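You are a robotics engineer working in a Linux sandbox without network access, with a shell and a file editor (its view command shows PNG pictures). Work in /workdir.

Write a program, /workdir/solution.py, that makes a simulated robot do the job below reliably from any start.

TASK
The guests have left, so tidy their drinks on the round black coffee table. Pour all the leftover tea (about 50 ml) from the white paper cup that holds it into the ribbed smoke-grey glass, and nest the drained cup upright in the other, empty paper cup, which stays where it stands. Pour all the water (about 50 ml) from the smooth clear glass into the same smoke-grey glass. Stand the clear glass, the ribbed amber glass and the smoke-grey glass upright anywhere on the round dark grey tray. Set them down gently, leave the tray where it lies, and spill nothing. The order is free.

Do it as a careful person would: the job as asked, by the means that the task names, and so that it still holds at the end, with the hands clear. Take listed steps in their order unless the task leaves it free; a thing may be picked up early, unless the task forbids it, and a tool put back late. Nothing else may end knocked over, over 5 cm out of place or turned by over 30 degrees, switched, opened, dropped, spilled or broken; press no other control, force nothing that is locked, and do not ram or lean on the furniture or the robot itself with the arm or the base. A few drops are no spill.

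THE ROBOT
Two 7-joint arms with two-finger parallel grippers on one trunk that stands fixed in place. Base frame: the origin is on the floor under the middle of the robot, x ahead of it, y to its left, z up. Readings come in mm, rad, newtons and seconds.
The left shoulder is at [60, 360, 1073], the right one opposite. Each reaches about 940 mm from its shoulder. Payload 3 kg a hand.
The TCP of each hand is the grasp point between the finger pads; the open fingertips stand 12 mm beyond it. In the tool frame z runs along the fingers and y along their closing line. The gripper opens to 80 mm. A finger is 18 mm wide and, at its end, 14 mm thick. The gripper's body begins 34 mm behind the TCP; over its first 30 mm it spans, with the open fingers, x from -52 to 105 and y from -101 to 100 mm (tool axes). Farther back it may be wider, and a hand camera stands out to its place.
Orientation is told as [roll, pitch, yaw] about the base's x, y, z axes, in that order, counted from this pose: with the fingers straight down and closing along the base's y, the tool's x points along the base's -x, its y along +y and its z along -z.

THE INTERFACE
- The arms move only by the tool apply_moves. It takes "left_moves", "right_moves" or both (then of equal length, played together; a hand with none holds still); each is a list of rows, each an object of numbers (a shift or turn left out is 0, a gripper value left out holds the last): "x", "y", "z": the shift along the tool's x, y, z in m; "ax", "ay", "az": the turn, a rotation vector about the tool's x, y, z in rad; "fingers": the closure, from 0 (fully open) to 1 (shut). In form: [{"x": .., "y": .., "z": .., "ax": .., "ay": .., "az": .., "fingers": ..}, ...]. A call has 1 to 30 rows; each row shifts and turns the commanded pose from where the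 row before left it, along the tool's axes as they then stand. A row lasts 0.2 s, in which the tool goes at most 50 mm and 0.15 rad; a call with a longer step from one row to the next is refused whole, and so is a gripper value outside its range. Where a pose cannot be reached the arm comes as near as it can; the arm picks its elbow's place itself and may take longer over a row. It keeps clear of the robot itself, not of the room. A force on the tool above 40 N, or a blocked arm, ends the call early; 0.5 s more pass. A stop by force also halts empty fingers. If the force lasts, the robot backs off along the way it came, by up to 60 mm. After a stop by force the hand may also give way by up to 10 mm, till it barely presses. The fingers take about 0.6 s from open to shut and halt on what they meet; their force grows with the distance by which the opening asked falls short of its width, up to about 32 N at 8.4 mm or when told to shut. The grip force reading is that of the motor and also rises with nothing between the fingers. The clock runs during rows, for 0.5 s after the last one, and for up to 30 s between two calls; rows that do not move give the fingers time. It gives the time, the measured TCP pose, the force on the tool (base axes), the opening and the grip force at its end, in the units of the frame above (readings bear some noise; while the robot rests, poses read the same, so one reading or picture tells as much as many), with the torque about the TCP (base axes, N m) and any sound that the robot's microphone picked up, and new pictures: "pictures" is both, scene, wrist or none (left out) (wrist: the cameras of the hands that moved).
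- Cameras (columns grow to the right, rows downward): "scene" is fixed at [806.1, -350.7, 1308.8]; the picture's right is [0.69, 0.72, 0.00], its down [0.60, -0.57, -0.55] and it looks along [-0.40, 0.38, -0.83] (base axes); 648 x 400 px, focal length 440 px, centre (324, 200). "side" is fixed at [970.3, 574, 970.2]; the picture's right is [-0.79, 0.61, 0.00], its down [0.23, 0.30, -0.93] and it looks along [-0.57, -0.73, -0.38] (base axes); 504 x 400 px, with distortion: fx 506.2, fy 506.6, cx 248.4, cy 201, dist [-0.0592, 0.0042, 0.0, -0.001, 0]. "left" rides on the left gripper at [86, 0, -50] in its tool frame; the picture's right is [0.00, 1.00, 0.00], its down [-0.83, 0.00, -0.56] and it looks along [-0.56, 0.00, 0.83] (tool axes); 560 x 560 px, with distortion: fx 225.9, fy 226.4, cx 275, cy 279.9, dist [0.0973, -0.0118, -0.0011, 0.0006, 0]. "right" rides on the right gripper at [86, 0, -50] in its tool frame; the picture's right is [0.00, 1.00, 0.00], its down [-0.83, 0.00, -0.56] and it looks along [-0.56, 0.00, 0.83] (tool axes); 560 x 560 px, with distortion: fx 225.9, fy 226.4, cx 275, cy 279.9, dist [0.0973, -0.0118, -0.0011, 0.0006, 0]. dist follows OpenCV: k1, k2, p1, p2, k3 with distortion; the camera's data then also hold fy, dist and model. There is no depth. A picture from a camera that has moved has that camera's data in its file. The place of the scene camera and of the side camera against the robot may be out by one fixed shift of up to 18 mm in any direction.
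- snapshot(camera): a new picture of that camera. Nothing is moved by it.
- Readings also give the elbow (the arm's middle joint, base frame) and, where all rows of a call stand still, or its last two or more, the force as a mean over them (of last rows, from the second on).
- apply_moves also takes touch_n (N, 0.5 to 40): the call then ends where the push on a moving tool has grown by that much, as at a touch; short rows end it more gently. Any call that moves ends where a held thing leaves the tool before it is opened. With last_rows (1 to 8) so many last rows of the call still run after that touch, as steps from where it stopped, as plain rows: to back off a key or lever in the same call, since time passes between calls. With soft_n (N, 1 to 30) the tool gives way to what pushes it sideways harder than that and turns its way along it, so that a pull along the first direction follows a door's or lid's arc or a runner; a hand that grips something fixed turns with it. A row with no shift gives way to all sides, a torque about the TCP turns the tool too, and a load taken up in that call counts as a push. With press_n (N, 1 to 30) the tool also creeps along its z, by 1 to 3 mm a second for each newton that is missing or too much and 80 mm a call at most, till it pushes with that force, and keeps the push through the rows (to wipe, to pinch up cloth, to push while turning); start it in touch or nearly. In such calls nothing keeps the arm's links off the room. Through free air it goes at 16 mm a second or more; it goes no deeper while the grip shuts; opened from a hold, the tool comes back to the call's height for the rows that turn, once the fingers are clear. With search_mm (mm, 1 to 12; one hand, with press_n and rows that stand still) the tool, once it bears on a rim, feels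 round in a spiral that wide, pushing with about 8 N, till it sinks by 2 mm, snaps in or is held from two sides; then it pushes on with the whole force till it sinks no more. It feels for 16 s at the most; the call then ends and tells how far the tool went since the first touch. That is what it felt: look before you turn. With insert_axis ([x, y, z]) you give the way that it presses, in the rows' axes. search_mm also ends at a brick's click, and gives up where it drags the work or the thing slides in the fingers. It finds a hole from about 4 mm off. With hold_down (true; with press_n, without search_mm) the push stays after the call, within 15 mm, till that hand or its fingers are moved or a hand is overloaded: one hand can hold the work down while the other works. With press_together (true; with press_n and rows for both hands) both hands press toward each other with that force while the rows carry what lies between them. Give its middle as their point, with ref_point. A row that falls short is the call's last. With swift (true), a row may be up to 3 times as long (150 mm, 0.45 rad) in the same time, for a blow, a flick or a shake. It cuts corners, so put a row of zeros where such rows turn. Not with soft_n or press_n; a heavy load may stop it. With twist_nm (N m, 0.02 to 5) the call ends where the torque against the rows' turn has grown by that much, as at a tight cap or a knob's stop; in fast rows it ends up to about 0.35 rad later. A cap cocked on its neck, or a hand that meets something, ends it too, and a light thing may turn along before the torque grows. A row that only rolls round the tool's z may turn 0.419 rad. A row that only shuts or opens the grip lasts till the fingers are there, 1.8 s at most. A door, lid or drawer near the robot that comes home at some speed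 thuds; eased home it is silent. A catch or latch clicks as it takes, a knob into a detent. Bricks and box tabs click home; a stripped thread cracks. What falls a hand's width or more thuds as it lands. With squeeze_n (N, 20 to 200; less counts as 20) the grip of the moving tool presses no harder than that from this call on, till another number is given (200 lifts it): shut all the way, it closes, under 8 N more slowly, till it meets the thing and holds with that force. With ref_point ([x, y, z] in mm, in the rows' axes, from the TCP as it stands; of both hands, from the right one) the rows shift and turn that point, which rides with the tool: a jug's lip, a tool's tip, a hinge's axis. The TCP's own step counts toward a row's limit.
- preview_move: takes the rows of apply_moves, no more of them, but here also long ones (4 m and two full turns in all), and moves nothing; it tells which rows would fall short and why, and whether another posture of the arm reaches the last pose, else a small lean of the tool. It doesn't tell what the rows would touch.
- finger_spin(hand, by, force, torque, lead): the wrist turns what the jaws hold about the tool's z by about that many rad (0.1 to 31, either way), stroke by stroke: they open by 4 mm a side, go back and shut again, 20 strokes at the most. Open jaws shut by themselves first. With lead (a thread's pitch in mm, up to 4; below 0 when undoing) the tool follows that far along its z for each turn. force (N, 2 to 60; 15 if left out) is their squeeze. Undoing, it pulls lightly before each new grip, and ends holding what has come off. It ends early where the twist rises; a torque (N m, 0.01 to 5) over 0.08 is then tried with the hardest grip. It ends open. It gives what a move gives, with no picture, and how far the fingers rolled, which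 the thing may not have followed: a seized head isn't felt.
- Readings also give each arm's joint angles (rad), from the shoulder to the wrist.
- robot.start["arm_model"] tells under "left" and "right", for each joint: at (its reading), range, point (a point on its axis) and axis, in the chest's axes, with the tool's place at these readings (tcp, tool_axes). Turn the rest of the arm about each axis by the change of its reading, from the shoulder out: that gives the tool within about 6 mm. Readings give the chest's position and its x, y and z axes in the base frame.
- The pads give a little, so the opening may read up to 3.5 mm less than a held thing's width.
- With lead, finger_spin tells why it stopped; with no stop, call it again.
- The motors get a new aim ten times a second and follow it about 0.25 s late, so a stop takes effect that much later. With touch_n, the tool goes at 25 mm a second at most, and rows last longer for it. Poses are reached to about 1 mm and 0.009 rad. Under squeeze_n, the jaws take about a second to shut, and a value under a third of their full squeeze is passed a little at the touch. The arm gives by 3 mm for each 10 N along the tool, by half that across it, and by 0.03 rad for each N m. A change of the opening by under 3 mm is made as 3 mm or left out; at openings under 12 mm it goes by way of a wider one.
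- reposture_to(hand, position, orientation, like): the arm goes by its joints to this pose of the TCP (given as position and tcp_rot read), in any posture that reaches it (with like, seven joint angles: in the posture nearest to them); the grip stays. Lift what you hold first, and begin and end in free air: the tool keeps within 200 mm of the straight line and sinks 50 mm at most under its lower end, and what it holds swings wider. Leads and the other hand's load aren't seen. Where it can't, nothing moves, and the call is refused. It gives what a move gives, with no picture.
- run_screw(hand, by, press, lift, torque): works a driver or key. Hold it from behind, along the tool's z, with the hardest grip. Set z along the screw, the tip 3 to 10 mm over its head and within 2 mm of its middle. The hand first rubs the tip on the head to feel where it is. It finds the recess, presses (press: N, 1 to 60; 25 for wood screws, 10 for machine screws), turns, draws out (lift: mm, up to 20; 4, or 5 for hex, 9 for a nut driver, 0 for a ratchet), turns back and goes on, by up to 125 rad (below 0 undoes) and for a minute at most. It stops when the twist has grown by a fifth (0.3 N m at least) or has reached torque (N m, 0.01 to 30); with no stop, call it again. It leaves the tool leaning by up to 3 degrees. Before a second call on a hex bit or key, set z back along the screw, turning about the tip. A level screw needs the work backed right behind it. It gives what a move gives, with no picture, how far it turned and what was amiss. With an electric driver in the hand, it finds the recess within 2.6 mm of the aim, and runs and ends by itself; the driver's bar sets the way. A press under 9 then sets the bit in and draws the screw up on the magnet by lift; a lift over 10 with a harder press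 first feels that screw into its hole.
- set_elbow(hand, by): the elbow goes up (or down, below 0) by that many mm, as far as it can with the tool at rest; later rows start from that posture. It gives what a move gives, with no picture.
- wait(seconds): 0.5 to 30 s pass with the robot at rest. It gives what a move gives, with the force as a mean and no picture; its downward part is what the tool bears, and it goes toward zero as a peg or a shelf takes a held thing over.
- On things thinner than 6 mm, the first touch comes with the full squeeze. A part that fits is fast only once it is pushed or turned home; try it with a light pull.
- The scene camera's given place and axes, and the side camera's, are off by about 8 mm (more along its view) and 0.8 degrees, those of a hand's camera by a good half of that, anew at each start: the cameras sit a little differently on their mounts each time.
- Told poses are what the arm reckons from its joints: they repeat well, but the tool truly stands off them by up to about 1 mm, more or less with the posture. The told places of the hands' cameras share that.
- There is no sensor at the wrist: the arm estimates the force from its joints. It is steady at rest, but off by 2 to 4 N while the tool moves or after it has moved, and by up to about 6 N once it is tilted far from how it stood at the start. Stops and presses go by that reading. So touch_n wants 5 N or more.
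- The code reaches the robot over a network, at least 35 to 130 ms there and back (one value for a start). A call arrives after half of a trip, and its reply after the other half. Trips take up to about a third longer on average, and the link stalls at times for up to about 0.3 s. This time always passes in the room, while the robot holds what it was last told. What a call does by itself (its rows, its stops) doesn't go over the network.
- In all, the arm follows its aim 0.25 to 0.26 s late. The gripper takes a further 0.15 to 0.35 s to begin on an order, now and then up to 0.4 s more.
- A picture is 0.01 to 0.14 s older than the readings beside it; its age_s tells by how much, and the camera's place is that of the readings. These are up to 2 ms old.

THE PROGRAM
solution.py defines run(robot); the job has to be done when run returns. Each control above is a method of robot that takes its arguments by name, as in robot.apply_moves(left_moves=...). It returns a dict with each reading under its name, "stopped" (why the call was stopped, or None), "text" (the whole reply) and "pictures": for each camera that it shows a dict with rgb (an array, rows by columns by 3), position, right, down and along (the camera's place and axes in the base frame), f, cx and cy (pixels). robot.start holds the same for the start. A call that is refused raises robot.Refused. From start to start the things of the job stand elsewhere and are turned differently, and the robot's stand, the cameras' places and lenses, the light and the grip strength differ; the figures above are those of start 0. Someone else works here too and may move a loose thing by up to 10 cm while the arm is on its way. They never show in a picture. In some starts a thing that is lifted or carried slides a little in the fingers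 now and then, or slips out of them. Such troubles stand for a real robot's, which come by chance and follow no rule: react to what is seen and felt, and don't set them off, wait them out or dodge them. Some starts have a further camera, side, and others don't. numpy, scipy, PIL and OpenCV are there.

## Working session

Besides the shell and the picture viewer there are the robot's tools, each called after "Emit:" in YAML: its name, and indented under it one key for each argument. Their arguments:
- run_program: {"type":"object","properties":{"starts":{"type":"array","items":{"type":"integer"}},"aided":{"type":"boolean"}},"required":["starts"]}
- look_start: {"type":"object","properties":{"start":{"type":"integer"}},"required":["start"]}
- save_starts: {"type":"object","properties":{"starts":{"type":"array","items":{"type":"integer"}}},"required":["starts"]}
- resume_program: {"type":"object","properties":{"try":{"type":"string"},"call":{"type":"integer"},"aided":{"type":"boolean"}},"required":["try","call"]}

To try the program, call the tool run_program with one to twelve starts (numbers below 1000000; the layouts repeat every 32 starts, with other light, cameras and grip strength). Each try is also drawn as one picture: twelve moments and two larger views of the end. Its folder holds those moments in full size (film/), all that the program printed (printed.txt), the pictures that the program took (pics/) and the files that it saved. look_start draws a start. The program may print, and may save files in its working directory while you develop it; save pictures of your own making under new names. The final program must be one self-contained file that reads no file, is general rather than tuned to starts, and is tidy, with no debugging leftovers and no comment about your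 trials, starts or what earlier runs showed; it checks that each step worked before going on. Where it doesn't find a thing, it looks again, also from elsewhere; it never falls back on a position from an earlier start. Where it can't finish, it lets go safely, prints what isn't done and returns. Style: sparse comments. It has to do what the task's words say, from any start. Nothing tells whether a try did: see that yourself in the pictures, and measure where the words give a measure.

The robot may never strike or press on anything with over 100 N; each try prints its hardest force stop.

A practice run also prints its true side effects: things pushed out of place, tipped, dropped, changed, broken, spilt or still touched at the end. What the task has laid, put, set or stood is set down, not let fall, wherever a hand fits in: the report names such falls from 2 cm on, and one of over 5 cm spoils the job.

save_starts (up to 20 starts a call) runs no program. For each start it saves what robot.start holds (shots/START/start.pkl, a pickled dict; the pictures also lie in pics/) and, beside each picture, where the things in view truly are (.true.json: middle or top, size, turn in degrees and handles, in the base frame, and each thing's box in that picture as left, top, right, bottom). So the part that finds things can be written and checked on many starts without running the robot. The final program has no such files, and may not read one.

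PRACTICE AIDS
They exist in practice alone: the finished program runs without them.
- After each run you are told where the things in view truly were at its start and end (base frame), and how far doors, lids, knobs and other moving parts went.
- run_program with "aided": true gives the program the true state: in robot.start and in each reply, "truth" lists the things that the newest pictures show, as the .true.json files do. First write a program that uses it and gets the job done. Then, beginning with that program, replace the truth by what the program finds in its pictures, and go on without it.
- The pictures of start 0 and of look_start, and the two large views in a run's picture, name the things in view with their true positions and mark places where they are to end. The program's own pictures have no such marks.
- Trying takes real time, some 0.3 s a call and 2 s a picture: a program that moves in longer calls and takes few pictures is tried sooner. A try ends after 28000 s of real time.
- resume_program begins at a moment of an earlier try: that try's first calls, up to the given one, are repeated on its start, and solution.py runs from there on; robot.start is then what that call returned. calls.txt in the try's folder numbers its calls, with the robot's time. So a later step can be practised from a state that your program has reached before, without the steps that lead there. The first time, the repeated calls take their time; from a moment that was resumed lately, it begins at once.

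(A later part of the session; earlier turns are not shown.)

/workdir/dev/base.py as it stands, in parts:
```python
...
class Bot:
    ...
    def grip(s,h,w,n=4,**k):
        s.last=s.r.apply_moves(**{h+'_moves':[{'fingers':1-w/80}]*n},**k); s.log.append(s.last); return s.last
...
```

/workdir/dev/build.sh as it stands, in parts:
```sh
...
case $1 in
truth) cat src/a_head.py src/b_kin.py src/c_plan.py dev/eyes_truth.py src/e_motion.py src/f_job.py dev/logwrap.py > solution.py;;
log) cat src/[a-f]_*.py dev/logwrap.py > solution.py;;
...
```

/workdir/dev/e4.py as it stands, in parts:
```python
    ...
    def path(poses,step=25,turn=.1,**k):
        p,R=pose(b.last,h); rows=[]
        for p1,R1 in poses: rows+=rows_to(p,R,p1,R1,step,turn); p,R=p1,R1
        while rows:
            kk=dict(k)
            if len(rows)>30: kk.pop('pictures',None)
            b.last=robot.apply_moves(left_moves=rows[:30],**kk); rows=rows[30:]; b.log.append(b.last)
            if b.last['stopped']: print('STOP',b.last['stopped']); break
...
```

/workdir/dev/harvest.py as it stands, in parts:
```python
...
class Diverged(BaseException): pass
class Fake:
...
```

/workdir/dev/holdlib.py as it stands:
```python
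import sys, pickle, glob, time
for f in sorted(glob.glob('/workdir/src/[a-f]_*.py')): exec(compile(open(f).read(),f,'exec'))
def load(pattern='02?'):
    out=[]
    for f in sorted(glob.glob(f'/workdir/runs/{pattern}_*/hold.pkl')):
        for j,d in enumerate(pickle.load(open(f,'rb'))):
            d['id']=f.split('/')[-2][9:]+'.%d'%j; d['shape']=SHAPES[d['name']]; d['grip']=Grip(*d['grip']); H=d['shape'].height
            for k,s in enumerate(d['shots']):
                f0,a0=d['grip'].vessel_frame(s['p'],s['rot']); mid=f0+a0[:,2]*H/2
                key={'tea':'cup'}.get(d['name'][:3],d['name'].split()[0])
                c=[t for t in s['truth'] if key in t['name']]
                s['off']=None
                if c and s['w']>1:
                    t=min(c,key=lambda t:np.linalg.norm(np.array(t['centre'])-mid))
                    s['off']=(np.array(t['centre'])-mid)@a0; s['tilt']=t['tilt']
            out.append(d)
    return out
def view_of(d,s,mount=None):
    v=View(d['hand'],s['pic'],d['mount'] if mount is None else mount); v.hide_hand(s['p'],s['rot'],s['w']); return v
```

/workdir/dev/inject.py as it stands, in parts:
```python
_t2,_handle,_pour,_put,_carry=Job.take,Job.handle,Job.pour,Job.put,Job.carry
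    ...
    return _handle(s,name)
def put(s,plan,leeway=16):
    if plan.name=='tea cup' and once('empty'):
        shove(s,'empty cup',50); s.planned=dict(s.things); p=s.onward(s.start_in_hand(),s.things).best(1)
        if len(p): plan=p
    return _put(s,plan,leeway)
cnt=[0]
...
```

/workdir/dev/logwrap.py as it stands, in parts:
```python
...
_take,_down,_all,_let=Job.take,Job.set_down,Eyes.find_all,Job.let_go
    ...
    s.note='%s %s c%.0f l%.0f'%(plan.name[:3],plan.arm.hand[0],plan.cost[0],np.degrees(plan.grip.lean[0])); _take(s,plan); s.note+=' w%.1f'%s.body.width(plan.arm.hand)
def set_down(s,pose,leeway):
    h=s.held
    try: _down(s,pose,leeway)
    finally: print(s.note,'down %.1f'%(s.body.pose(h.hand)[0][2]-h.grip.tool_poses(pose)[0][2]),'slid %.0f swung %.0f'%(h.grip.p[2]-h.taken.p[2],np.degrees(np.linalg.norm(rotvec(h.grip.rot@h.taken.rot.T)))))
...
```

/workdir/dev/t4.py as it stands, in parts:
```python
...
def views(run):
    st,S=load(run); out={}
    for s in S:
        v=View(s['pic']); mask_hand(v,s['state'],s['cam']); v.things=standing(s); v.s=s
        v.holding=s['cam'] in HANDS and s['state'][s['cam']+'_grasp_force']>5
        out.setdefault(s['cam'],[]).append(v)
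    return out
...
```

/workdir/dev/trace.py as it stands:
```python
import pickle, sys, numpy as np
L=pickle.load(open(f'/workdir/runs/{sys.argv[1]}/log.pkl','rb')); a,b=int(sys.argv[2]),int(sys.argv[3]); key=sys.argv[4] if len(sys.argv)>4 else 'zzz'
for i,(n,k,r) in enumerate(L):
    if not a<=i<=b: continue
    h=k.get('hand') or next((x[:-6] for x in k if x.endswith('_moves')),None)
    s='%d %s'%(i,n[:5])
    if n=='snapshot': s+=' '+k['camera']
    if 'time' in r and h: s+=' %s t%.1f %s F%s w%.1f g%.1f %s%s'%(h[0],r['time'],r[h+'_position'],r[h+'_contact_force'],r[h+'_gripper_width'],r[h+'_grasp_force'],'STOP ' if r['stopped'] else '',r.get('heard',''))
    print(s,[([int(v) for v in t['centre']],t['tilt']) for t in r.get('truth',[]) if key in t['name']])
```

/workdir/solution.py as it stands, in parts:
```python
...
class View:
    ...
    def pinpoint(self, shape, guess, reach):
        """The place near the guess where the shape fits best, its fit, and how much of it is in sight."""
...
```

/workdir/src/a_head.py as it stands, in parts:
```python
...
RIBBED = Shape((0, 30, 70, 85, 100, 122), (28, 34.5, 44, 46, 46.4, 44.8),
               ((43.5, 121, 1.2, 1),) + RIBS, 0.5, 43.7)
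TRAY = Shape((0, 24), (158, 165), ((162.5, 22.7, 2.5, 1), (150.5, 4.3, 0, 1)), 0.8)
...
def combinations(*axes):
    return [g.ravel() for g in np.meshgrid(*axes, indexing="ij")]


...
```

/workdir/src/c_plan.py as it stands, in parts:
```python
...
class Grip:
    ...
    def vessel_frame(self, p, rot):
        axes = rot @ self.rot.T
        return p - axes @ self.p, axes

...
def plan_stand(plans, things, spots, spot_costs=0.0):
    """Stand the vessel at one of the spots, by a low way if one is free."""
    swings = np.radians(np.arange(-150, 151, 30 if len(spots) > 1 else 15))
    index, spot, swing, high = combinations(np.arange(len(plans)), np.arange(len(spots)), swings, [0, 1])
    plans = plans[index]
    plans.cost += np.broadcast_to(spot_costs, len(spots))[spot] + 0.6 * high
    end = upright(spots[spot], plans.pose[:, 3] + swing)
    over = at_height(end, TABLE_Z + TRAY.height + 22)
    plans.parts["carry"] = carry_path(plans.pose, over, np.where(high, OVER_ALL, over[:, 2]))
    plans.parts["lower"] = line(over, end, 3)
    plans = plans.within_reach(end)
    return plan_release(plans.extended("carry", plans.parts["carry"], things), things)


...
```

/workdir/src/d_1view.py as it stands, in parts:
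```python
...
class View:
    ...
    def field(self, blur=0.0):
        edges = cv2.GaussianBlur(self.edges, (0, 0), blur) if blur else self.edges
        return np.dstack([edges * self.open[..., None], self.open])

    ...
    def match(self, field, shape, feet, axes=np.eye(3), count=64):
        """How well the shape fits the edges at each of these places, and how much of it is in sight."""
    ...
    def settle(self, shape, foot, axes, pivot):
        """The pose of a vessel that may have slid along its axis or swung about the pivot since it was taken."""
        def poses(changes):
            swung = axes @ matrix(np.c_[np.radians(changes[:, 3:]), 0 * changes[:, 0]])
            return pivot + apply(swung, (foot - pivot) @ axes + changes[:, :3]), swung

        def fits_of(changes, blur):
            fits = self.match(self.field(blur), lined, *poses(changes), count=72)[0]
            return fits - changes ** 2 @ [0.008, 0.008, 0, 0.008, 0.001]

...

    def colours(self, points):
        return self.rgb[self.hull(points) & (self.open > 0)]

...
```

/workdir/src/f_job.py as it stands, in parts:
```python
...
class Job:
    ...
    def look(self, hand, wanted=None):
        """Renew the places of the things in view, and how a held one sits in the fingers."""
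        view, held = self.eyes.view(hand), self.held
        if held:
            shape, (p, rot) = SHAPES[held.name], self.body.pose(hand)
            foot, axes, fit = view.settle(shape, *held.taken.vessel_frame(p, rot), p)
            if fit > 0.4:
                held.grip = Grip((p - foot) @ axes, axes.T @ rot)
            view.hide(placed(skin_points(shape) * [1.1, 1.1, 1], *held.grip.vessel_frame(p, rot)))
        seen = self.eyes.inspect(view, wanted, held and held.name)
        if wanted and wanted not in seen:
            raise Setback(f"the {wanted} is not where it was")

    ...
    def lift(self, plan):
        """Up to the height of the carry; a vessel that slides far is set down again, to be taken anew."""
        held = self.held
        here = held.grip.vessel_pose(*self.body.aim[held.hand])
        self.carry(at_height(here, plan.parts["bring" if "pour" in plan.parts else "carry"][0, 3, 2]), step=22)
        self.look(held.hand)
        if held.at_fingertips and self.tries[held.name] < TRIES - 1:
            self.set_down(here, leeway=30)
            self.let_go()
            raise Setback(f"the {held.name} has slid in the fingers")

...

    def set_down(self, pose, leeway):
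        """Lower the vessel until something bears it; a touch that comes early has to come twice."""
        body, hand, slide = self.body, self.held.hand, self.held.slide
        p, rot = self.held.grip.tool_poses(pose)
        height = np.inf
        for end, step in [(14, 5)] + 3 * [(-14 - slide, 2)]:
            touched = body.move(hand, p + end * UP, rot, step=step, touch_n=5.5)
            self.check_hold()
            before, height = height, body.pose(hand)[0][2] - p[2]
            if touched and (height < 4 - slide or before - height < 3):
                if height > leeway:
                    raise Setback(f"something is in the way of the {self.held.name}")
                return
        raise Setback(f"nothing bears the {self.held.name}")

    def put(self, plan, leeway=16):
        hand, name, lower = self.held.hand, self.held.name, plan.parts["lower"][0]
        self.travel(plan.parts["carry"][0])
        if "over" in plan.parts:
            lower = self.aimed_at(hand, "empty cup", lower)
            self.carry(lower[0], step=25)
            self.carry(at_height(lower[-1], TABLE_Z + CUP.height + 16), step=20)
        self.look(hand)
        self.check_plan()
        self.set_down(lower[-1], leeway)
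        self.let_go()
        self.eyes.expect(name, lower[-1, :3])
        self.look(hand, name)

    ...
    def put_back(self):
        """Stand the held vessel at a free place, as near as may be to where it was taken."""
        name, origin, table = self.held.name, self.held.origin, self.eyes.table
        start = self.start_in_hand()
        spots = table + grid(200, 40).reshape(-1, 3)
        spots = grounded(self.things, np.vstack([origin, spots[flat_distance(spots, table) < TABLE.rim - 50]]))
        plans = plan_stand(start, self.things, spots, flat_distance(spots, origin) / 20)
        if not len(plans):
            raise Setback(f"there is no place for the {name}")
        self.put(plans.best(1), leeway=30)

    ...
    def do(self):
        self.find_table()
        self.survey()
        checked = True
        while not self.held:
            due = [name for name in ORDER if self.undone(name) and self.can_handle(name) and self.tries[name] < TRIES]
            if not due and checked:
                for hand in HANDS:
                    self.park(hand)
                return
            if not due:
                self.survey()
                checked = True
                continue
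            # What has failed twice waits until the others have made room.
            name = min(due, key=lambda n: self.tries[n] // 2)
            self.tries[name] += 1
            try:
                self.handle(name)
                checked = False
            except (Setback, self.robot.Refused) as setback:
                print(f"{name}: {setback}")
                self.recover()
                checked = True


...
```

```bash
cd /workdir && python3 - <<'EOF'
def edit(p,*pairs):
    s=open(p).read()
    for old,new in pairs:
        assert s.count(old)==1,old
        s=s.replace(old,new)
    open(p,'w').write(s)
s=open('src/d_1view.py').read()
old=s[s.index("        def fits_of(changes, blur):"):s.index("    def colours(")]
new='''        def best_of(changes, blur):
            fits = self.match(self.field(blur), lined, *poses(changes), count=72)[0]
            fits -= changes ** 2 @ [0.008, 0.008, 0, 0.008, 0.001]
            return changes[np.argmax(fits)], fits.max()

        lined = replace(shape, hoops=tuple((radius, z, 0, weight) for radius, z, _, weight in shape.hoops))
        best, fit = best_of(np.array(combinations([0], [0], np.arange(-34.0, 5), [0], np.arange(-14.0, 15))).T, 2.5)
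        for step in (0.8, 0.8, 0.4):
            best, fit = best_of(best + step * np.array(combinations(*[[-1, 0, 1]] * 5)).T, 2)
        feet, swung = poses(best[None])
        return feet[0], swung[0], fit

'''
edit('src/d_1view.py',(old,new))
edit('src/f_job.py',('''            if fit > 0.4:
                held.grip = Grip((p - foot) @ axes, axes.T @ rot)
''','''            grip = Grip((p - foot) @ axes, axes.T @ rot)
            # A rib can pass for the rim, so a ribbed glass is only believed where it has slid farther than that.
            if fit > 0.3 and (shape is not RIBBED or grip.p[2] - held.taken.p[2] > 19):
                held.grip = grip
'''),
("[(14, 5)] + 3 *","[(22, 5)] + 3 *"),
("def set_down(self, pose, leeway):","def set_down(self, pose, leeway=24):"),
("self.set_down(here, leeway=30)","self.set_down(here)"),
("def put(self, plan, leeway=16):","def put(self, plan, **options):"),
("self.set_down(lower[-1], leeway)","self.set_down(lower[-1], **options)"),
("self.put(plans.best(1), leeway=30)","self.put(plans.best(1), leeway=34)"),
('''            # What has failed twice waits until the others have made room.
            name = min(due, key=lambda n: self.tries[n] // 2)''','''            # What fails again and again waits until the others have made room.
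            name = min(due, key=lambda n: self.tries[n] // 3)'''))
edit('src/c_plan.py',("TABLE_Z + TRAY.height + 22)","TABLE_Z + TRAY.height + 26)"))
edit('dev/logwrap.py',("def set_down(s,pose,leeway):","def set_down(s,pose,**k):"),("_down(s,pose,leeway)","_down(s,pose,**k)"))
edit('dev/inject.py',("def put(s,plan,leeway=16):","def put(s,plan,**k):"),("_put(s,plan,leeway)","_put(s,plan,**k)"))
EOF
cat > dev/h11.py <<'EOF'
import sys; sys.path.insert(0,'/workdir/dev')
from holdlib import *
r=[]
for d in load():
    if d['shape'] is not RIBBED: continue
    for s in d['shots']:
        if s['off'] is None: continue
        foot,axes,fit=view_of(d,s).settle(RIBBED,*d['grip'].vessel_frame(s['p'],s['rot']),s['p'])
        r.append((-s['off'][2],((s['p']-foot)@axes)[2]-d['grip'].p[2],fit))
r=np.array(r); print('true<12, top est',np.sort(r[r[:,0]<12,1])[-8:].round()); print(r[r[:,0]>17].round(2).tolist())
EOF
python3 dev/h11.py 2>&1 | grep -v Warn; dev/build.sh log
```

```text
true<12, top est [11. 11. 11. 12. 12. 12. 13. 13.]
[[19.62, 19.4, 0.61], [19.92, 20.4, 0.63], [21.71, 23.2, 0.62], [22.31, 22.4, 0.65], [17.7, 18.4, 0.55], [21.61, 21.4, 0.56], [19.62, 18.8, 0.59], [19.12, 17.4, 0.58], [21.21, 20.8, 0.49], [21.6, 21.2, 0.48], [20.02, 17.8, 0.53], [20.72, 18.6, 0.51], [19.4, 19.0, 0.52], [19.8, 18.6, 0.48], [20.72, 19.6, 0.54], [20.27, 20.0, 0.48], [17.62, 17.4, 0.46], [17.5, 16.6, 0.44], [21.42, 21.2, 0.6], [17.43, 16.6, 0.65], [18.69, 18.0, 0.53], [22.5, 21.6, 0.62], [22.51, 22.6, 0.56], [18.2, 17.8, 0.64]]
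```

Emit:
run_program:
  starts: [175,176,177,178,179,180,181,182,183,184,186,187]

```text
start 175: the program ran to its end; ended at 200 s after 117 calls; force stops 0; side effects: none; picture: runs/029_start175/film.png
truly, at the start (base frame, mm): used paper cup middle [395.0, -130.0, 464.0], turned -90.0 degrees; used smoked glass middle [358.0, -10.0, 486.0], turned -90.0 degrees; used paper cup middle [487.0, -160.0, 464.0], turned -90.0 degrees; used clear glass middle [352.0, 100.0, 484.0], turned -90.0 degrees; round tray middle [595.0, 50.0, 437.0], turned -90.0 degrees; used amber glass middle [423.0, 210.0, 486.0], turned -90.0 degrees
truly, at the end (base frame, mm): used paper cup middle [487.0, -160.0, 494.0], turned -100.0 degrees; used smoked glass middle [508.0, 87.0, 490.0], turned -45.0 degrees; used paper cup middle [487.0, -160.0, 464.0], turned -90.0 degrees; used clear glass middle [630.0, 134.0, 488.0], turned 111.0 degrees; round tray middle [595.0, 50.0, 437.0], turned -90.0 degrees; used amber glass middle [560.0, -32.0, 490.0], turned 150.0 degrees
smo l c0 l0 w4.6 down -0.3 slid 0 swung 0
tea l c1 l0 w4.6 down 0.5 slid -0 swung 1
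cle l c4 l0 w4.9 down 0.4 slid -0 swung 1
amb l c1 l0 w4.9 down -0.2 slid 0 swung 0
All done.
real 482 cpu 28

start 176: the program ran to its end; ended at 190 s after 115 calls; force stops 0; side effects: none; picture: runs/029_start176/film.png
truly, at the start (base frame, mm): used paper cup middle [370.0, 212.0, 464.0], turned -180.0 degrees; used smoked glass middle [490.0, 249.0, 486.0], turned -180.0 degrees; used paper cup middle [340.0, 120.0, 464.0], turned -180.0 degrees; used clear glass middle [600.0, 255.0, 484.0], turned -180.0 degrees; round tray middle [550.0, 12.0, 437.0], turned -180.0 degrees; used amber glass middle [710.0, 184.0, 486.0], turned -180.0 degrees
truly, at the end (base frame, mm): used paper cup middle [339.0, 120.0, 493.0], turned -127.0 degrees; used smoked glass middle [486.0, 81.0, 490.0], turned 134.0 degrees; used paper cup middle [339.0, 120.0, 464.0], turned -179.0 degrees; used clear glass middle [485.0, -53.0, 488.0], turned -80.0 degrees; round tray middle [550.0, 12.0, 437.0], turned 180.0 degrees; used amber glass middle [636.0, 46.0, 490.0], turned 149.0 degrees
smo l c0 l0 w4.2 down -0.6 slid 0 swung 0
tea l c1 l0 w4.8 down -1.9 slid 1 swung 1
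cle l c3 l14 w4.8 down 0.7 slid 0 swung 5
amb l c0 l0 w3.3 down -0.5 slid 0 swung 0
All done.
real 449 cpu 26

start 177: the program ran to its end; ended at 194 s after 115 calls; force stops 0; side effects: none; picture: runs/029_start177/film.png
truly, at the start (base frame, mm): used paper cup middle [420.0, 242.0, 464.0], turned 180.0 degrees; used smoked glass middle [520.0, 274.0, 486.0], turned -95.0 degrees; used paper cup middle [390.0, 149.0, 464.0], turned 180.0 degrees; used clear glass middle [650.0, 284.0, 484.0], turned 180.0 degrees; round tray middle [600.0, 42.0, 437.0], turned 180.0 degrees; used amber glass middle [760.0, 214.0, 486.0], turned 180.0 degrees
truly, at the end (base frame, mm): used paper cup middle [390.0, 150.0, 494.0], turned -141.0 degrees; used smoked glass middle [565.0, 128.0, 490.0], turned -126.0 degrees; used paper cup middle [390.0, 150.0, 464.0], turned -179.0 degrees; used clear glass middle [533.0, -25.0, 488.0], turned -69.0 degrees; round tray middle [600.0, 42.0, 437.0], turned 180.0 degrees; used amber glass middle [686.0, 6.0, 490.0], turned 180.0 degrees
smo l c0 l0 w4.4 down -0.8 slid 0 swung 0
tea l c1 l0 w4.1 down 0.4 slid 1 swung 1
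cle l c3 l14 w5.1 down 0.6 slid -0 swung 1
amb l c0 l0 w3.4 down -0.2 slid 0 swung 0
All done.
real 471 cpu 24

start 178: the program ran to its end; ended at 209 s after 125 calls; force stops 0; side effects: none; picture: runs/029_start178/film.png
truly, at the start (base frame, mm): used paper cup middle [369.0, 57.0, 464.0], turned 180.0 degrees; used smoked glass middle [489.0, 94.0, 486.0], turned 180.0 degrees; used paper cup middle [339.0, -36.0, 464.0], turned 180.0 degrees; used clear glass middle [596.0, 83.0, 484.0], turned -97.0 degrees; round tray middle [549.0, -143.0, 437.0], turned 180.0 degrees; used amber glass middle [709.0, 29.0, 486.0], turned 180.0 degrees
truly, at the end (base frame, mm): used paper cup middle [339.0, -35.0, 494.0], turned 93.0 degrees; used smoked glass middle [467.0, -107.0, 490.0], turned 137.0 degrees; used paper cup middle [339.0, -35.0, 464.0], turned -179.0 degrees; used clear glass middle [549.0, -236.0, 488.0], turned 11.0 degrees; round tray middle [549.0, -143.0, 437.0], turned 180.0 degrees; used amber glass middle [617.0, -78.0, 490.0], turned -180.0 degrees
smo r c0 l0 w5.0 down -0.2 slid 0 swung 0
tea r c1 l0 w4.3 down 0.5 slid 1 swung 1
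cle r c3 l14 w4.6 down 1.6 slid -1 swung 1
amb l c1 l0 w4.6 down -0.5 slid 0 swung 0
All done.
real 504 cpu 33

start 179: the program ran to its end; ended at 195 s after 116 calls; force stops 0; side effects: none; picture: runs/029_start179/film.png
truly, at the start (base frame, mm): used paper cup middle [370.0, 197.0, 464.0], turned 180.0 degrees; used smoked glass middle [490.0, 234.0, 486.0], turned 180.0 degrees; used paper cup middle [340.0, 104.0, 464.0], turned 180.0 degrees; used clear glass middle [600.0, 239.0, 484.0], turned 180.0 degrees; round tray middle [550.0, -3.0, 437.0], turned 180.0 degrees; used amber glass middle [710.0, 169.0, 486.0], turned 180.0 degrees
truly, at the end (base frame, mm): used paper cup middle [339.0, 105.0, 493.0], turned -127.0 degrees; used smoked glass middle [485.0, 64.0, 490.0], turned 134.0 degrees; used paper cup middle [339.0, 105.0, 464.0], turned -180.0 degrees; used clear glass middle [484.0, -69.0, 488.0], turned -81.0 degrees; round tray middle [550.0, -3.0, 437.0], turned 180.0 degrees; used amber glass middle [636.0, 30.0, 490.0], turned 148.0 degrees
smo l c0 l0 w4.2 down -0.6 slid 0 swung 0
tea l c1 l0 w4.8 down -2.0 slid 1 swung 1
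cle l c3 l14 w4.8 down 0.4 slid -0 swung 1
amb l c0 l0 w3.3 down 8.5 slid 0 swung 0
All done.
real 475 cpu 26

start 180: the program ran to its end; ended at 215 s after 126 calls; force stops 0; side effects: none; picture: runs/029_start180/film.png
truly, at the start (base frame, mm): used paper cup middle [488.0, 159.0, 464.0], turned 135.0 degrees; used smoked glass middle [599.0, 100.0, 486.0], turned 135.0 degrees; used paper cup middle [401.0, 114.0, 464.0], turned 135.0 degrees; used clear glass middle [681.0, 26.0, 484.0], turned 135.0 degrees; round tray middle [474.0, -110.0, 437.0], turned 135.0 degrees; used amber glass middle [709.0, -101.0, 486.0], turned 135.0 degrees
truly, at the end (base frame, mm): used paper cup middle [402.0, 113.0, 494.0], turned -141.0 degrees; used smoked glass middle [409.0, -43.0, 490.0], turned -165.0 degrees; used paper cup middle [402.0, 113.0, 464.0], turned 134.0 degrees; used clear glass middle [439.0, -195.0, 488.0], turned 151.0 degrees; round tray middle [474.0, -110.0, 437.0], turned 135.0 degrees; used amber glass middle [566.0, -108.0, 490.0], turned 168.0 degrees
smo r c0 l0 w2.9 down 4.9 slid 0 swung 0
tea l c2 l0 w4.6 down -0.5 slid 1 swung 1
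cle l c3 l14 w4.3 down 0.3 slid -0 swung 8
amb r c0 l0 w4.6 down -0.8 slid 0 swung 0
All done.
real 519 cpu 32

start 181: the program ran to its end; ended at 211 s after 125 calls; force stops 0; side effects: none; picture: runs/029_start181/film.png
truly, at the start (base frame, mm): used paper cup middle [370.0, 89.0, 464.0], turned -180.0 degrees; used smoked glass middle [490.0, 126.0, 486.0], turned -180.0 degrees; used paper cup middle [340.0, -3.0, 464.0], turned -180.0 degrees; used clear glass middle [600.0, 132.0, 484.0], turned -180.0 degrees; round tray middle [550.0, -111.0, 437.0], turned -180.0 degrees; used amber glass middle [710.0, 61.0, 486.0], turned -180.0 degrees
truly, at the end (base frame, mm): used paper cup middle [341.0, -4.0, 493.0], turned 124.0 degrees; used smoked glass middle [487.0, -44.0, 490.0], turned 137.0 degrees; used paper cup middle [341.0, -4.0, 464.0], turned -179.0 degrees; used clear glass middle [515.0, -196.0, 488.0], turned -22.0 degrees; round tray middle [550.0, -111.0, 437.0], turned 180.0 degrees; used amber glass middle [616.0, -47.0, 490.0], turned 149.0 degrees
smo r c0 l0 w2.9 down -0.2 slid 0 swung 0
tea r c2 l0 w4.8 down -1.1 slid 1 swung 0
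cle r c4 l14 w4.9 down 0.5 slid -0 swung 2
amb l c1 l0 w4.8 down 0.1 slid 0 swung 0
All done.
real 504 cpu 32

start 182: the program ran to its end; ended at 224 s after 132 calls; force stops 0; side effects: none; picture: runs/029_start182/film.png
truly, at the start (base frame, mm): used paper cup middle [341.0, 107.0, 464.0], turned -180.0 degrees; used smoked glass middle [461.0, 144.0, 486.0], turned -180.0 degrees; used paper cup middle [311.0, 15.0, 464.0], turned -180.0 degrees; used clear glass middle [562.0, 126.0, 484.0], turned 4.0 degrees; round tray middle [521.0, -93.0, 437.0], turned -180.0 degrees; used amber glass middle [681.0, 79.0, 486.0], turned -180.0 degrees
truly, at the end (base frame, mm): used paper cup middle [311.0, 16.0, 494.0], turned -119.0 degrees; used smoked glass middle [433.0, -90.0, 490.0], turned 113.0 degrees; used paper cup middle [311.0, 16.0, 464.0], turned -180.0 degrees; used clear glass middle [557.0, -179.0, 488.0], turned 113.0 degrees; round tray middle [521.0, -93.0, 437.0], turned 180.0 degrees; used amber glass middle [588.0, -28.0, 490.0], turned 149.0 degrees
smo r c0 l0 w4.7 down 8.5 slid 0 swung 0
tea r c3 l14 w4.7 down -0.2 slid 2 swung 6
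cle r c3 l14 w4.7 down 0.6 slid 0 swung 2
amb l c1 l0 w4.7 down 7.3 slid 0 swung 0
All done.
real 535 cpu 34

start 183: the program ran to its end; ended at 211 s after 125 calls; force stops 0; side effects: none; picture: runs/029_start183/film.png
truly, at the start (base frame, mm): used paper cup middle [370.0, 57.0, 464.0], turned -180.0 degrees; used smoked glass middle [490.0, 94.0, 486.0], turned -180.0 degrees; used paper cup middle [340.0, -35.0, 464.0], turned -180.0 degrees; used clear glass middle [600.0, 100.0, 484.0], turned -180.0 degrees; round tray middle [550.0, -143.0, 437.0], turned -180.0 degrees; used amber glass middle [710.0, 29.0, 486.0], turned -180.0 degrees
truly, at the end (base frame, mm): used paper cup middle [342.0, -34.0, 493.0], turned 123.0 degrees; used smoked glass middle [486.0, -77.0, 490.0], turned 136.0 degrees; used paper cup middle [342.0, -34.0, 464.0], turned -179.0 degrees; used clear glass middle [514.0, -228.0, 488.0], turned -18.0 degrees; round tray middle [550.0, -143.0, 437.0], turned 180.0 degrees; used amber glass middle [617.0, -79.0, 490.0], turned 151.0 degrees
smo r c0 l0 w4.9 down -0.5 slid 0 swung 0
tea r c1 l0 w4.5 down -0.6 slid 0 swung 1
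cle r c3 l14 w4.9 down 0.0 slid 2 swung 3
amb l c2 l0 w4.5 down -0.1 slid 0 swung 0
All done.
real 506 cpu 32

start 184: the program ran to its end; ended at 193 s after 115 calls; force stops 0; side effects: none; picture: runs/029_start184/film.png
truly, at the start (base frame, mm): used paper cup middle [370.0, 153.0, 464.0], turned -180.0 degrees; used smoked glass middle [490.0, 190.0, 486.0], turned -180.0 degrees; used paper cup middle [340.0, 61.0, 464.0], turned -180.0 degrees; used clear glass middle [609.0, 177.0, 484.0], turned 6.0 degrees; round tray middle [550.0, -47.0, 437.0], turned -180.0 degrees; used amber glass middle [710.0, 125.0, 486.0], turned -180.0 degrees
truly, at the end (base frame, mm): used paper cup middle [340.0, 61.0, 493.0], turned -124.0 degrees; used smoked glass middle [517.0, 38.0, 490.0], turned 149.0 degrees; used paper cup middle [340.0, 61.0, 464.0], turned -180.0 degrees; used clear glass middle [464.0, -83.0, 488.0], turned 79.0 degrees; round tray middle [550.0, -47.0, 437.0], turned 180.0 degrees; used amber glass middle [636.0, -15.0, 490.0], turned 118.0 degrees
smo l c0 l0 w5.0 down -0.3 slid 0 swung 0
tea l c1 l0 w4.7 down -0.7 slid 0 swung 0
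cle l c3 l14 w5.0 down 1.1 slid -1 swung 1
amb l c0 l0 w2.8 down -0.3 slid 0 swung 0
All done.
real 494 cpu 27

start 186: the program ran to its end; ended at 200 s after 117 calls; force stops 0; side effects: none; picture: runs/029_start186/film.png
truly, at the start (base frame, mm): used paper cup middle [432.0, -130.0, 464.0], turned -90.0 degrees; used smoked glass middle [395.0, -10.0, 486.0], turned -90.0 degrees; used paper cup middle [524.0, -160.0, 464.0], turned -90.0 degrees; used clear glass middle [389.0, 100.0, 484.0], turned -90.0 degrees; round tray middle [632.0, 50.0, 437.0], turned -90.0 degrees; used amber glass middle [460.0, 210.0, 486.0], turned -90.0 degrees
truly, at the end (base frame, mm): used paper cup middle [523.0, -160.0, 494.0], turned -101.0 degrees; used smoked glass middle [544.0, 85.0, 490.0], turned -46.0 degrees; used paper cup middle [523.0, -160.0, 464.0], turned -90.0 degrees; used clear glass middle [598.0, -33.0, 488.0], turned -162.0 degrees; round tray middle [632.0, 50.0, 437.0], turned -90.0 degrees; used amber glass middle [666.0, 134.0, 490.0], turned -30.0 degrees
smo l c0 l0 w3.6 down -0.2 slid 0 swung 0
tea l c2 l0 w4.8 down 0.9 slid -0 swung 1
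cle l c4 l14 w4.8 down 1.8 slid -2 swung 1
amb l c1 l0 w2.8 down -1.1 slid 0 swung 0
All done.
real 489 cpu 26

start 187: the program ran to its end; ended at 242 s after 135 calls; force stops 0; side effects: none; picture: runs/029_start187/film.png
truly, at the start (base frame, mm): used paper cup middle [362.0, 57.0, 464.0], turned 180.0 degrees; used smoked glass middle [482.0, 94.0, 486.0], turned 180.0 degrees; used paper cup middle [332.0, -36.0, 464.0], turned 180.0 degrees; used clear glass middle [582.0, 97.0, 484.0], turned 81.0 degrees; round tray middle [542.0, -143.0, 437.0], turned 180.0 degrees; used amber glass middle [702.0, 29.0, 486.0], turned 180.0 degrees
truly, at the end (base frame, mm): used paper cup middle [332.0, -35.0, 493.0], turned 58.0 degrees; used smoked glass middle [508.0, -59.0, 490.0], turned 149.0 degrees; used paper cup middle [332.0, -35.0, 464.0], turned -180.0 degrees; used clear glass middle [578.0, -228.0, 488.0], turned -171.0 degrees; round tray middle [542.0, -143.0, 437.0], turned 180.0 degrees; used amber glass middle [458.0, -182.0, 490.0], turned 150.0 degrees
smo r c0 l0 w4.5 down -0.3 slid 0 swung 0
tea r c1 l0 w4.4 down -1.0 slid 1 swung 1
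cle r c3 l14 w5.1 down 0.6 slid -0 swung 1
  survey of 4 lacks {'clear glass'}
amb l c2 l0 w4.7 down -0.1 slid 0 swung 0
All done.
real 555 cpu 39
```

```bash
cd /workdir && python3 dev/trace.py 029_start182 20 31 | grep -v snaps; echo; python3 dev/trace.py 029_start179 96 106 | grep -v snaps; timeout 500 python3 dev/harvest.py 029_start182 029_start179 029_start180 2>&1 | grep -v -i warn; python3 - <<'EOF' 2>&1 | grep -v -i warn
import sys; sys.path.insert(0,'/workdir/dev')
from holdlib import *
for d in load('029'):
    if d['shape'] is not RIBBED: continue
    s=d['shots'][0]; foot,axes,fit=view_of(d,s).settle(RIBBED,*d['grip'].vessel_frame(s['p'],s['rot']),s['p'])
    print(d['id'],d['name'],round(((s['p']-foot)@axes)[2]-d['grip'].p[2],1),round(np.degrees(np.arccos(axes[2,2]))),round(fit,2))
EOF
```

```text
20 apply r t39.1 [423.5, 122.9, 574.5] F[1.4, 1.4, -0.6] w29.6 g0.0  []
22 apply r t42.1 [423.7, 123.1, 527.9] F[0.9, 0.5, 0.5] w29.6 g0.0  []
23 apply r t43.6 [423.5, 123.0, 527.7] F[0.4, -0.1, 0.3] w4.7 g39.9  []
24 apply r t45.8 [423.2, 123.3, 577.9] F[0.8, 1.0, -0.8] w3.9 g39.8  []
26 apply r t49.7 [390.8, -69.6, 578.1] F[0.0, -0.5, -3.8] w3.9 g40.3  []
28 apply r t52.0 [391.1, -70.0, 553.5] F[0.6, -1.6, -2.8] w3.9 g39.9  []
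29 apply r t54.6 [391.6, -70.2, 540.6] F[0.6, 0.6, -2.0] w3.1 g39.8 STOP  []
30 apply r t55.9 [391.2, -70.3, 540.5] F[0.7, -0.1, -2.6] w3.1 g40.0 STOP  []
31 apply r t56.9 [391.4, -70.4, 540.6] F[0.5, -0.1, 0.2] w24.2 g0.1  []

96 apply l t165.0 [666.1, 181.3, 527.7] F[-0.1, 1.2, 2.2] w3.3 g24.7  []
97 apply l t166.4 [666.0, 180.6, 577.7] F[-1.4, 0.4, -3.1] w3.0 g25.3  []
99 apply l t168.5 [604.3, 63.2, 577.7] F[-2.6, -0.6, -1.8] w3.0 g24.9  []
101 apply l t170.8 [603.5, 63.1, 554.4] F[-1.9, -0.4, -1.7] w3.0 g24.8  []
102 apply l t173.3 [604.1, 63.7, 540.4] F[-1.2, 1.0, -1.4] w3.0 g25.1 STOP  []
103 apply l t174.6 [604.2, 63.7, 540.5] F[-1.0, 0.9, -0.6] w3.0 g25.1 STOP  []
104 apply l t175.8 [604.3, 63.6, 540.5] F[-1.6, 1.6, 2.0] w24.0 g0.2  []
105 apply l t177.4 [604.5, 63.2, 625.2] F[-2.3, -0.8, -0.6] w24.0 g0.1  []
029_start182 14
029_start179 14
029_start180 14
179.0 smoked glass 4.4 7 0.4
179.1 smoked glass -0.8 1 0.48
179.12 amber glass 8.0 1 0.65
179.13 amber glass 7.4 2 0.61
180.0 smoked glass 0.2 0 0.54
180.1 smoked glass 3.2 0 0.58
180.12 amber glass -0.8 1 0.54
180.13 amber glass -0.6 0 0.56
182.0 smoked glass 7.2 2 0.62
182.1 smoked glass 8.2 4 0.61
182.12 amber glass 6.6 0 0.64
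182.13 amber glass 7.2 0 0.53
```

```bash
cd /workdir && cat > dev/sv.py <<'EOF'
import sys,pickle,glob,numpy as np,io,contextlib,types
exec(open('/workdir/dev/harvest.py').read().split('for run in')[0])
run=sys.argv[1]
m=types.ModuleType('sol'); sys.modules['sol']=m; G=m.__dict__
exec(compile(open(f'/workdir/runs/{run}/solution.py').read(),'sol','exec'),G)
R=Fake(pickle.load(open(f'/workdir/runs/{run}/log.pkl','rb'))); old=G['Eyes'].verify; oa=G['Eyes'].find_all; log=[]
def verify(s,views,shape,guess):
    looks=[v.pinpoint(shape,guess,20 if shape.flat else 10)[1:] for v in views]
    r=old(s,views,shape,guess); log.append(f'{shape.height} {guess.round()} {r is not None} '+' '.join('%.2f/%.1f'%l for l in looks)); return r
def find_all(s,views):
    log.clear(); ok=oa(s,views)
    if not ok:
        print('call',R.i); print('\n'.join(log))
        import cv2; cv2.imwrite('/workdir/dev/m.png',np.vstack([np.hstack([v.rgb[:470] for v in views[i:i+2]]) for i in (0,2)])[...,::-1].clip(0,255).astype(np.uint8)); raise Diverged()
    return ok
G['Eyes'].verify=verify; G['Eyes'].find_all=find_all
try: G['_run'](R)
except Diverged as e: pass
EOF
python3 dev/sv.py 029_start187
```

```text
smo r c0 l0 w4.5 down -0.3 slid 0 swung 0
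tea r c1 l0 w4.4 down -1.0 slid 1 swung 1
cle r c3 l14 w5.1 down 0.6 slid -0 swung 1
  survey of 4 lacks {'clear glass'}
call 96
0 [532. -83. 425.] True 1.58/1.0 1.72/1.0 1.50/1.0 1.54/1.0
24 [ 543. -141.  425.] True 1.33/1.0 1.12/1.0 1.10/1.0 1.23/1.0
122 [703.  31. 425.] True 0.78/1.0 0.80/1.0 0.73/0.9 0.75/1.0
78 [331. -33. 454.] True 1.41/1.0 1.39/1.0 1.34/1.0 1.41/1.0
122 [507. -57. 429.] True 0.65/1.0 0.56/1.0 0.30/1.0 0.43/1.0
118 [ 579. -229.  429.] False 0.65/1.0 0.80/0.8 0.40/1.0 0.48/1.0
```

View /workdir/dev/m.png

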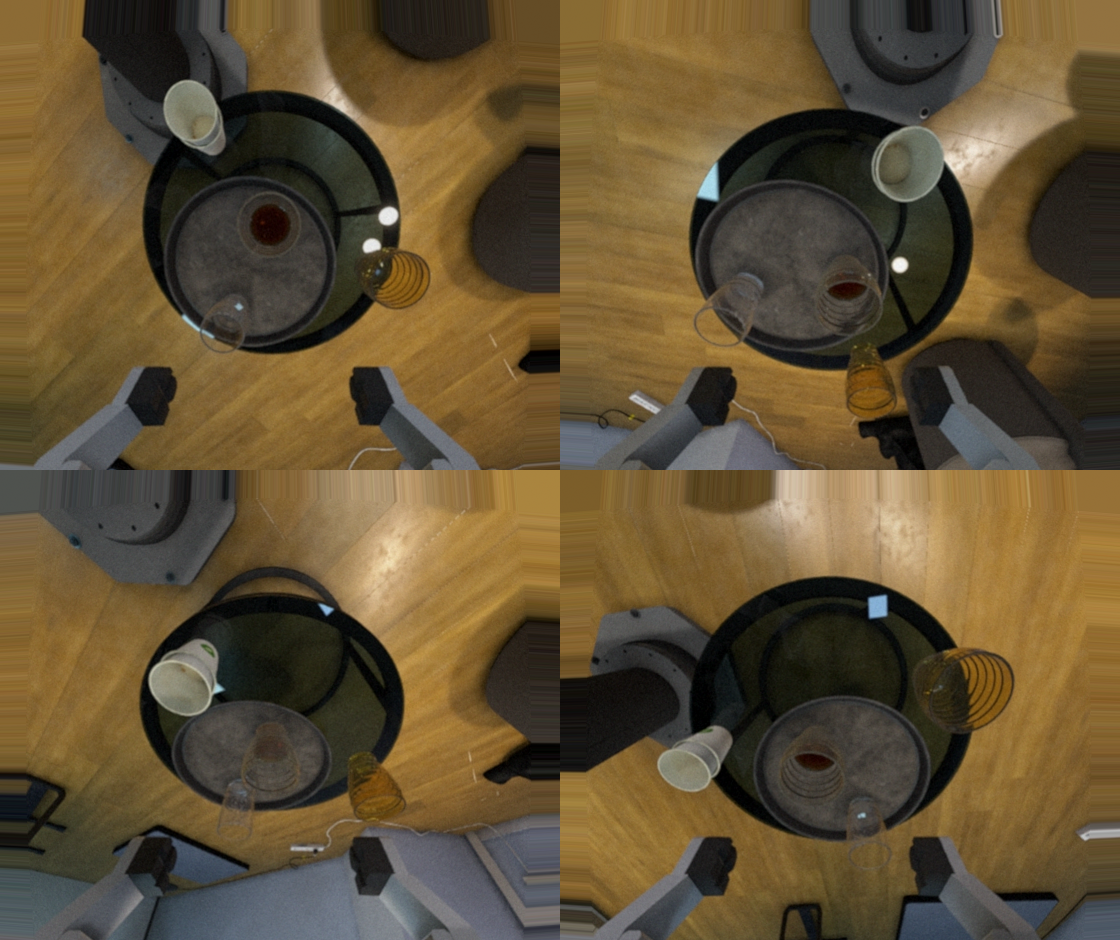

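```bash
cd /workdir; cat dev/build.sh; wc -l src/*; ls runs | tail -15
```

```text
#!/bin/bash
cd /workdir
case $1 in
truth) cat src/a_head.py src/b_kin.py src/c_plan.py dev/eyes_truth.py src/e_motion.py src/f_job.py dev/logwrap.py > solution.py;;
log) cat src/[a-f]_*.py dev/logwrap.py > solution.py;;
final) cat src/[a-f]_*.py > solution.py;;
esac
python3 -m py_compile solution.py
  124 src/a_head.py
  159 src/b_kin.py
  206 src/c_plan.py
  153 src/d_1view.py
  222 src/d_2eyes.py
  103 src/e_motion.py
  432 src/f_job.py
 1399 total
028_start17
028_start18
028_start20
029_start175
029_start176
029_start177
029_start178
029_start179
029_start180
029_start181
029_start182
029_start183
029_start184
029_start186
029_start187
```

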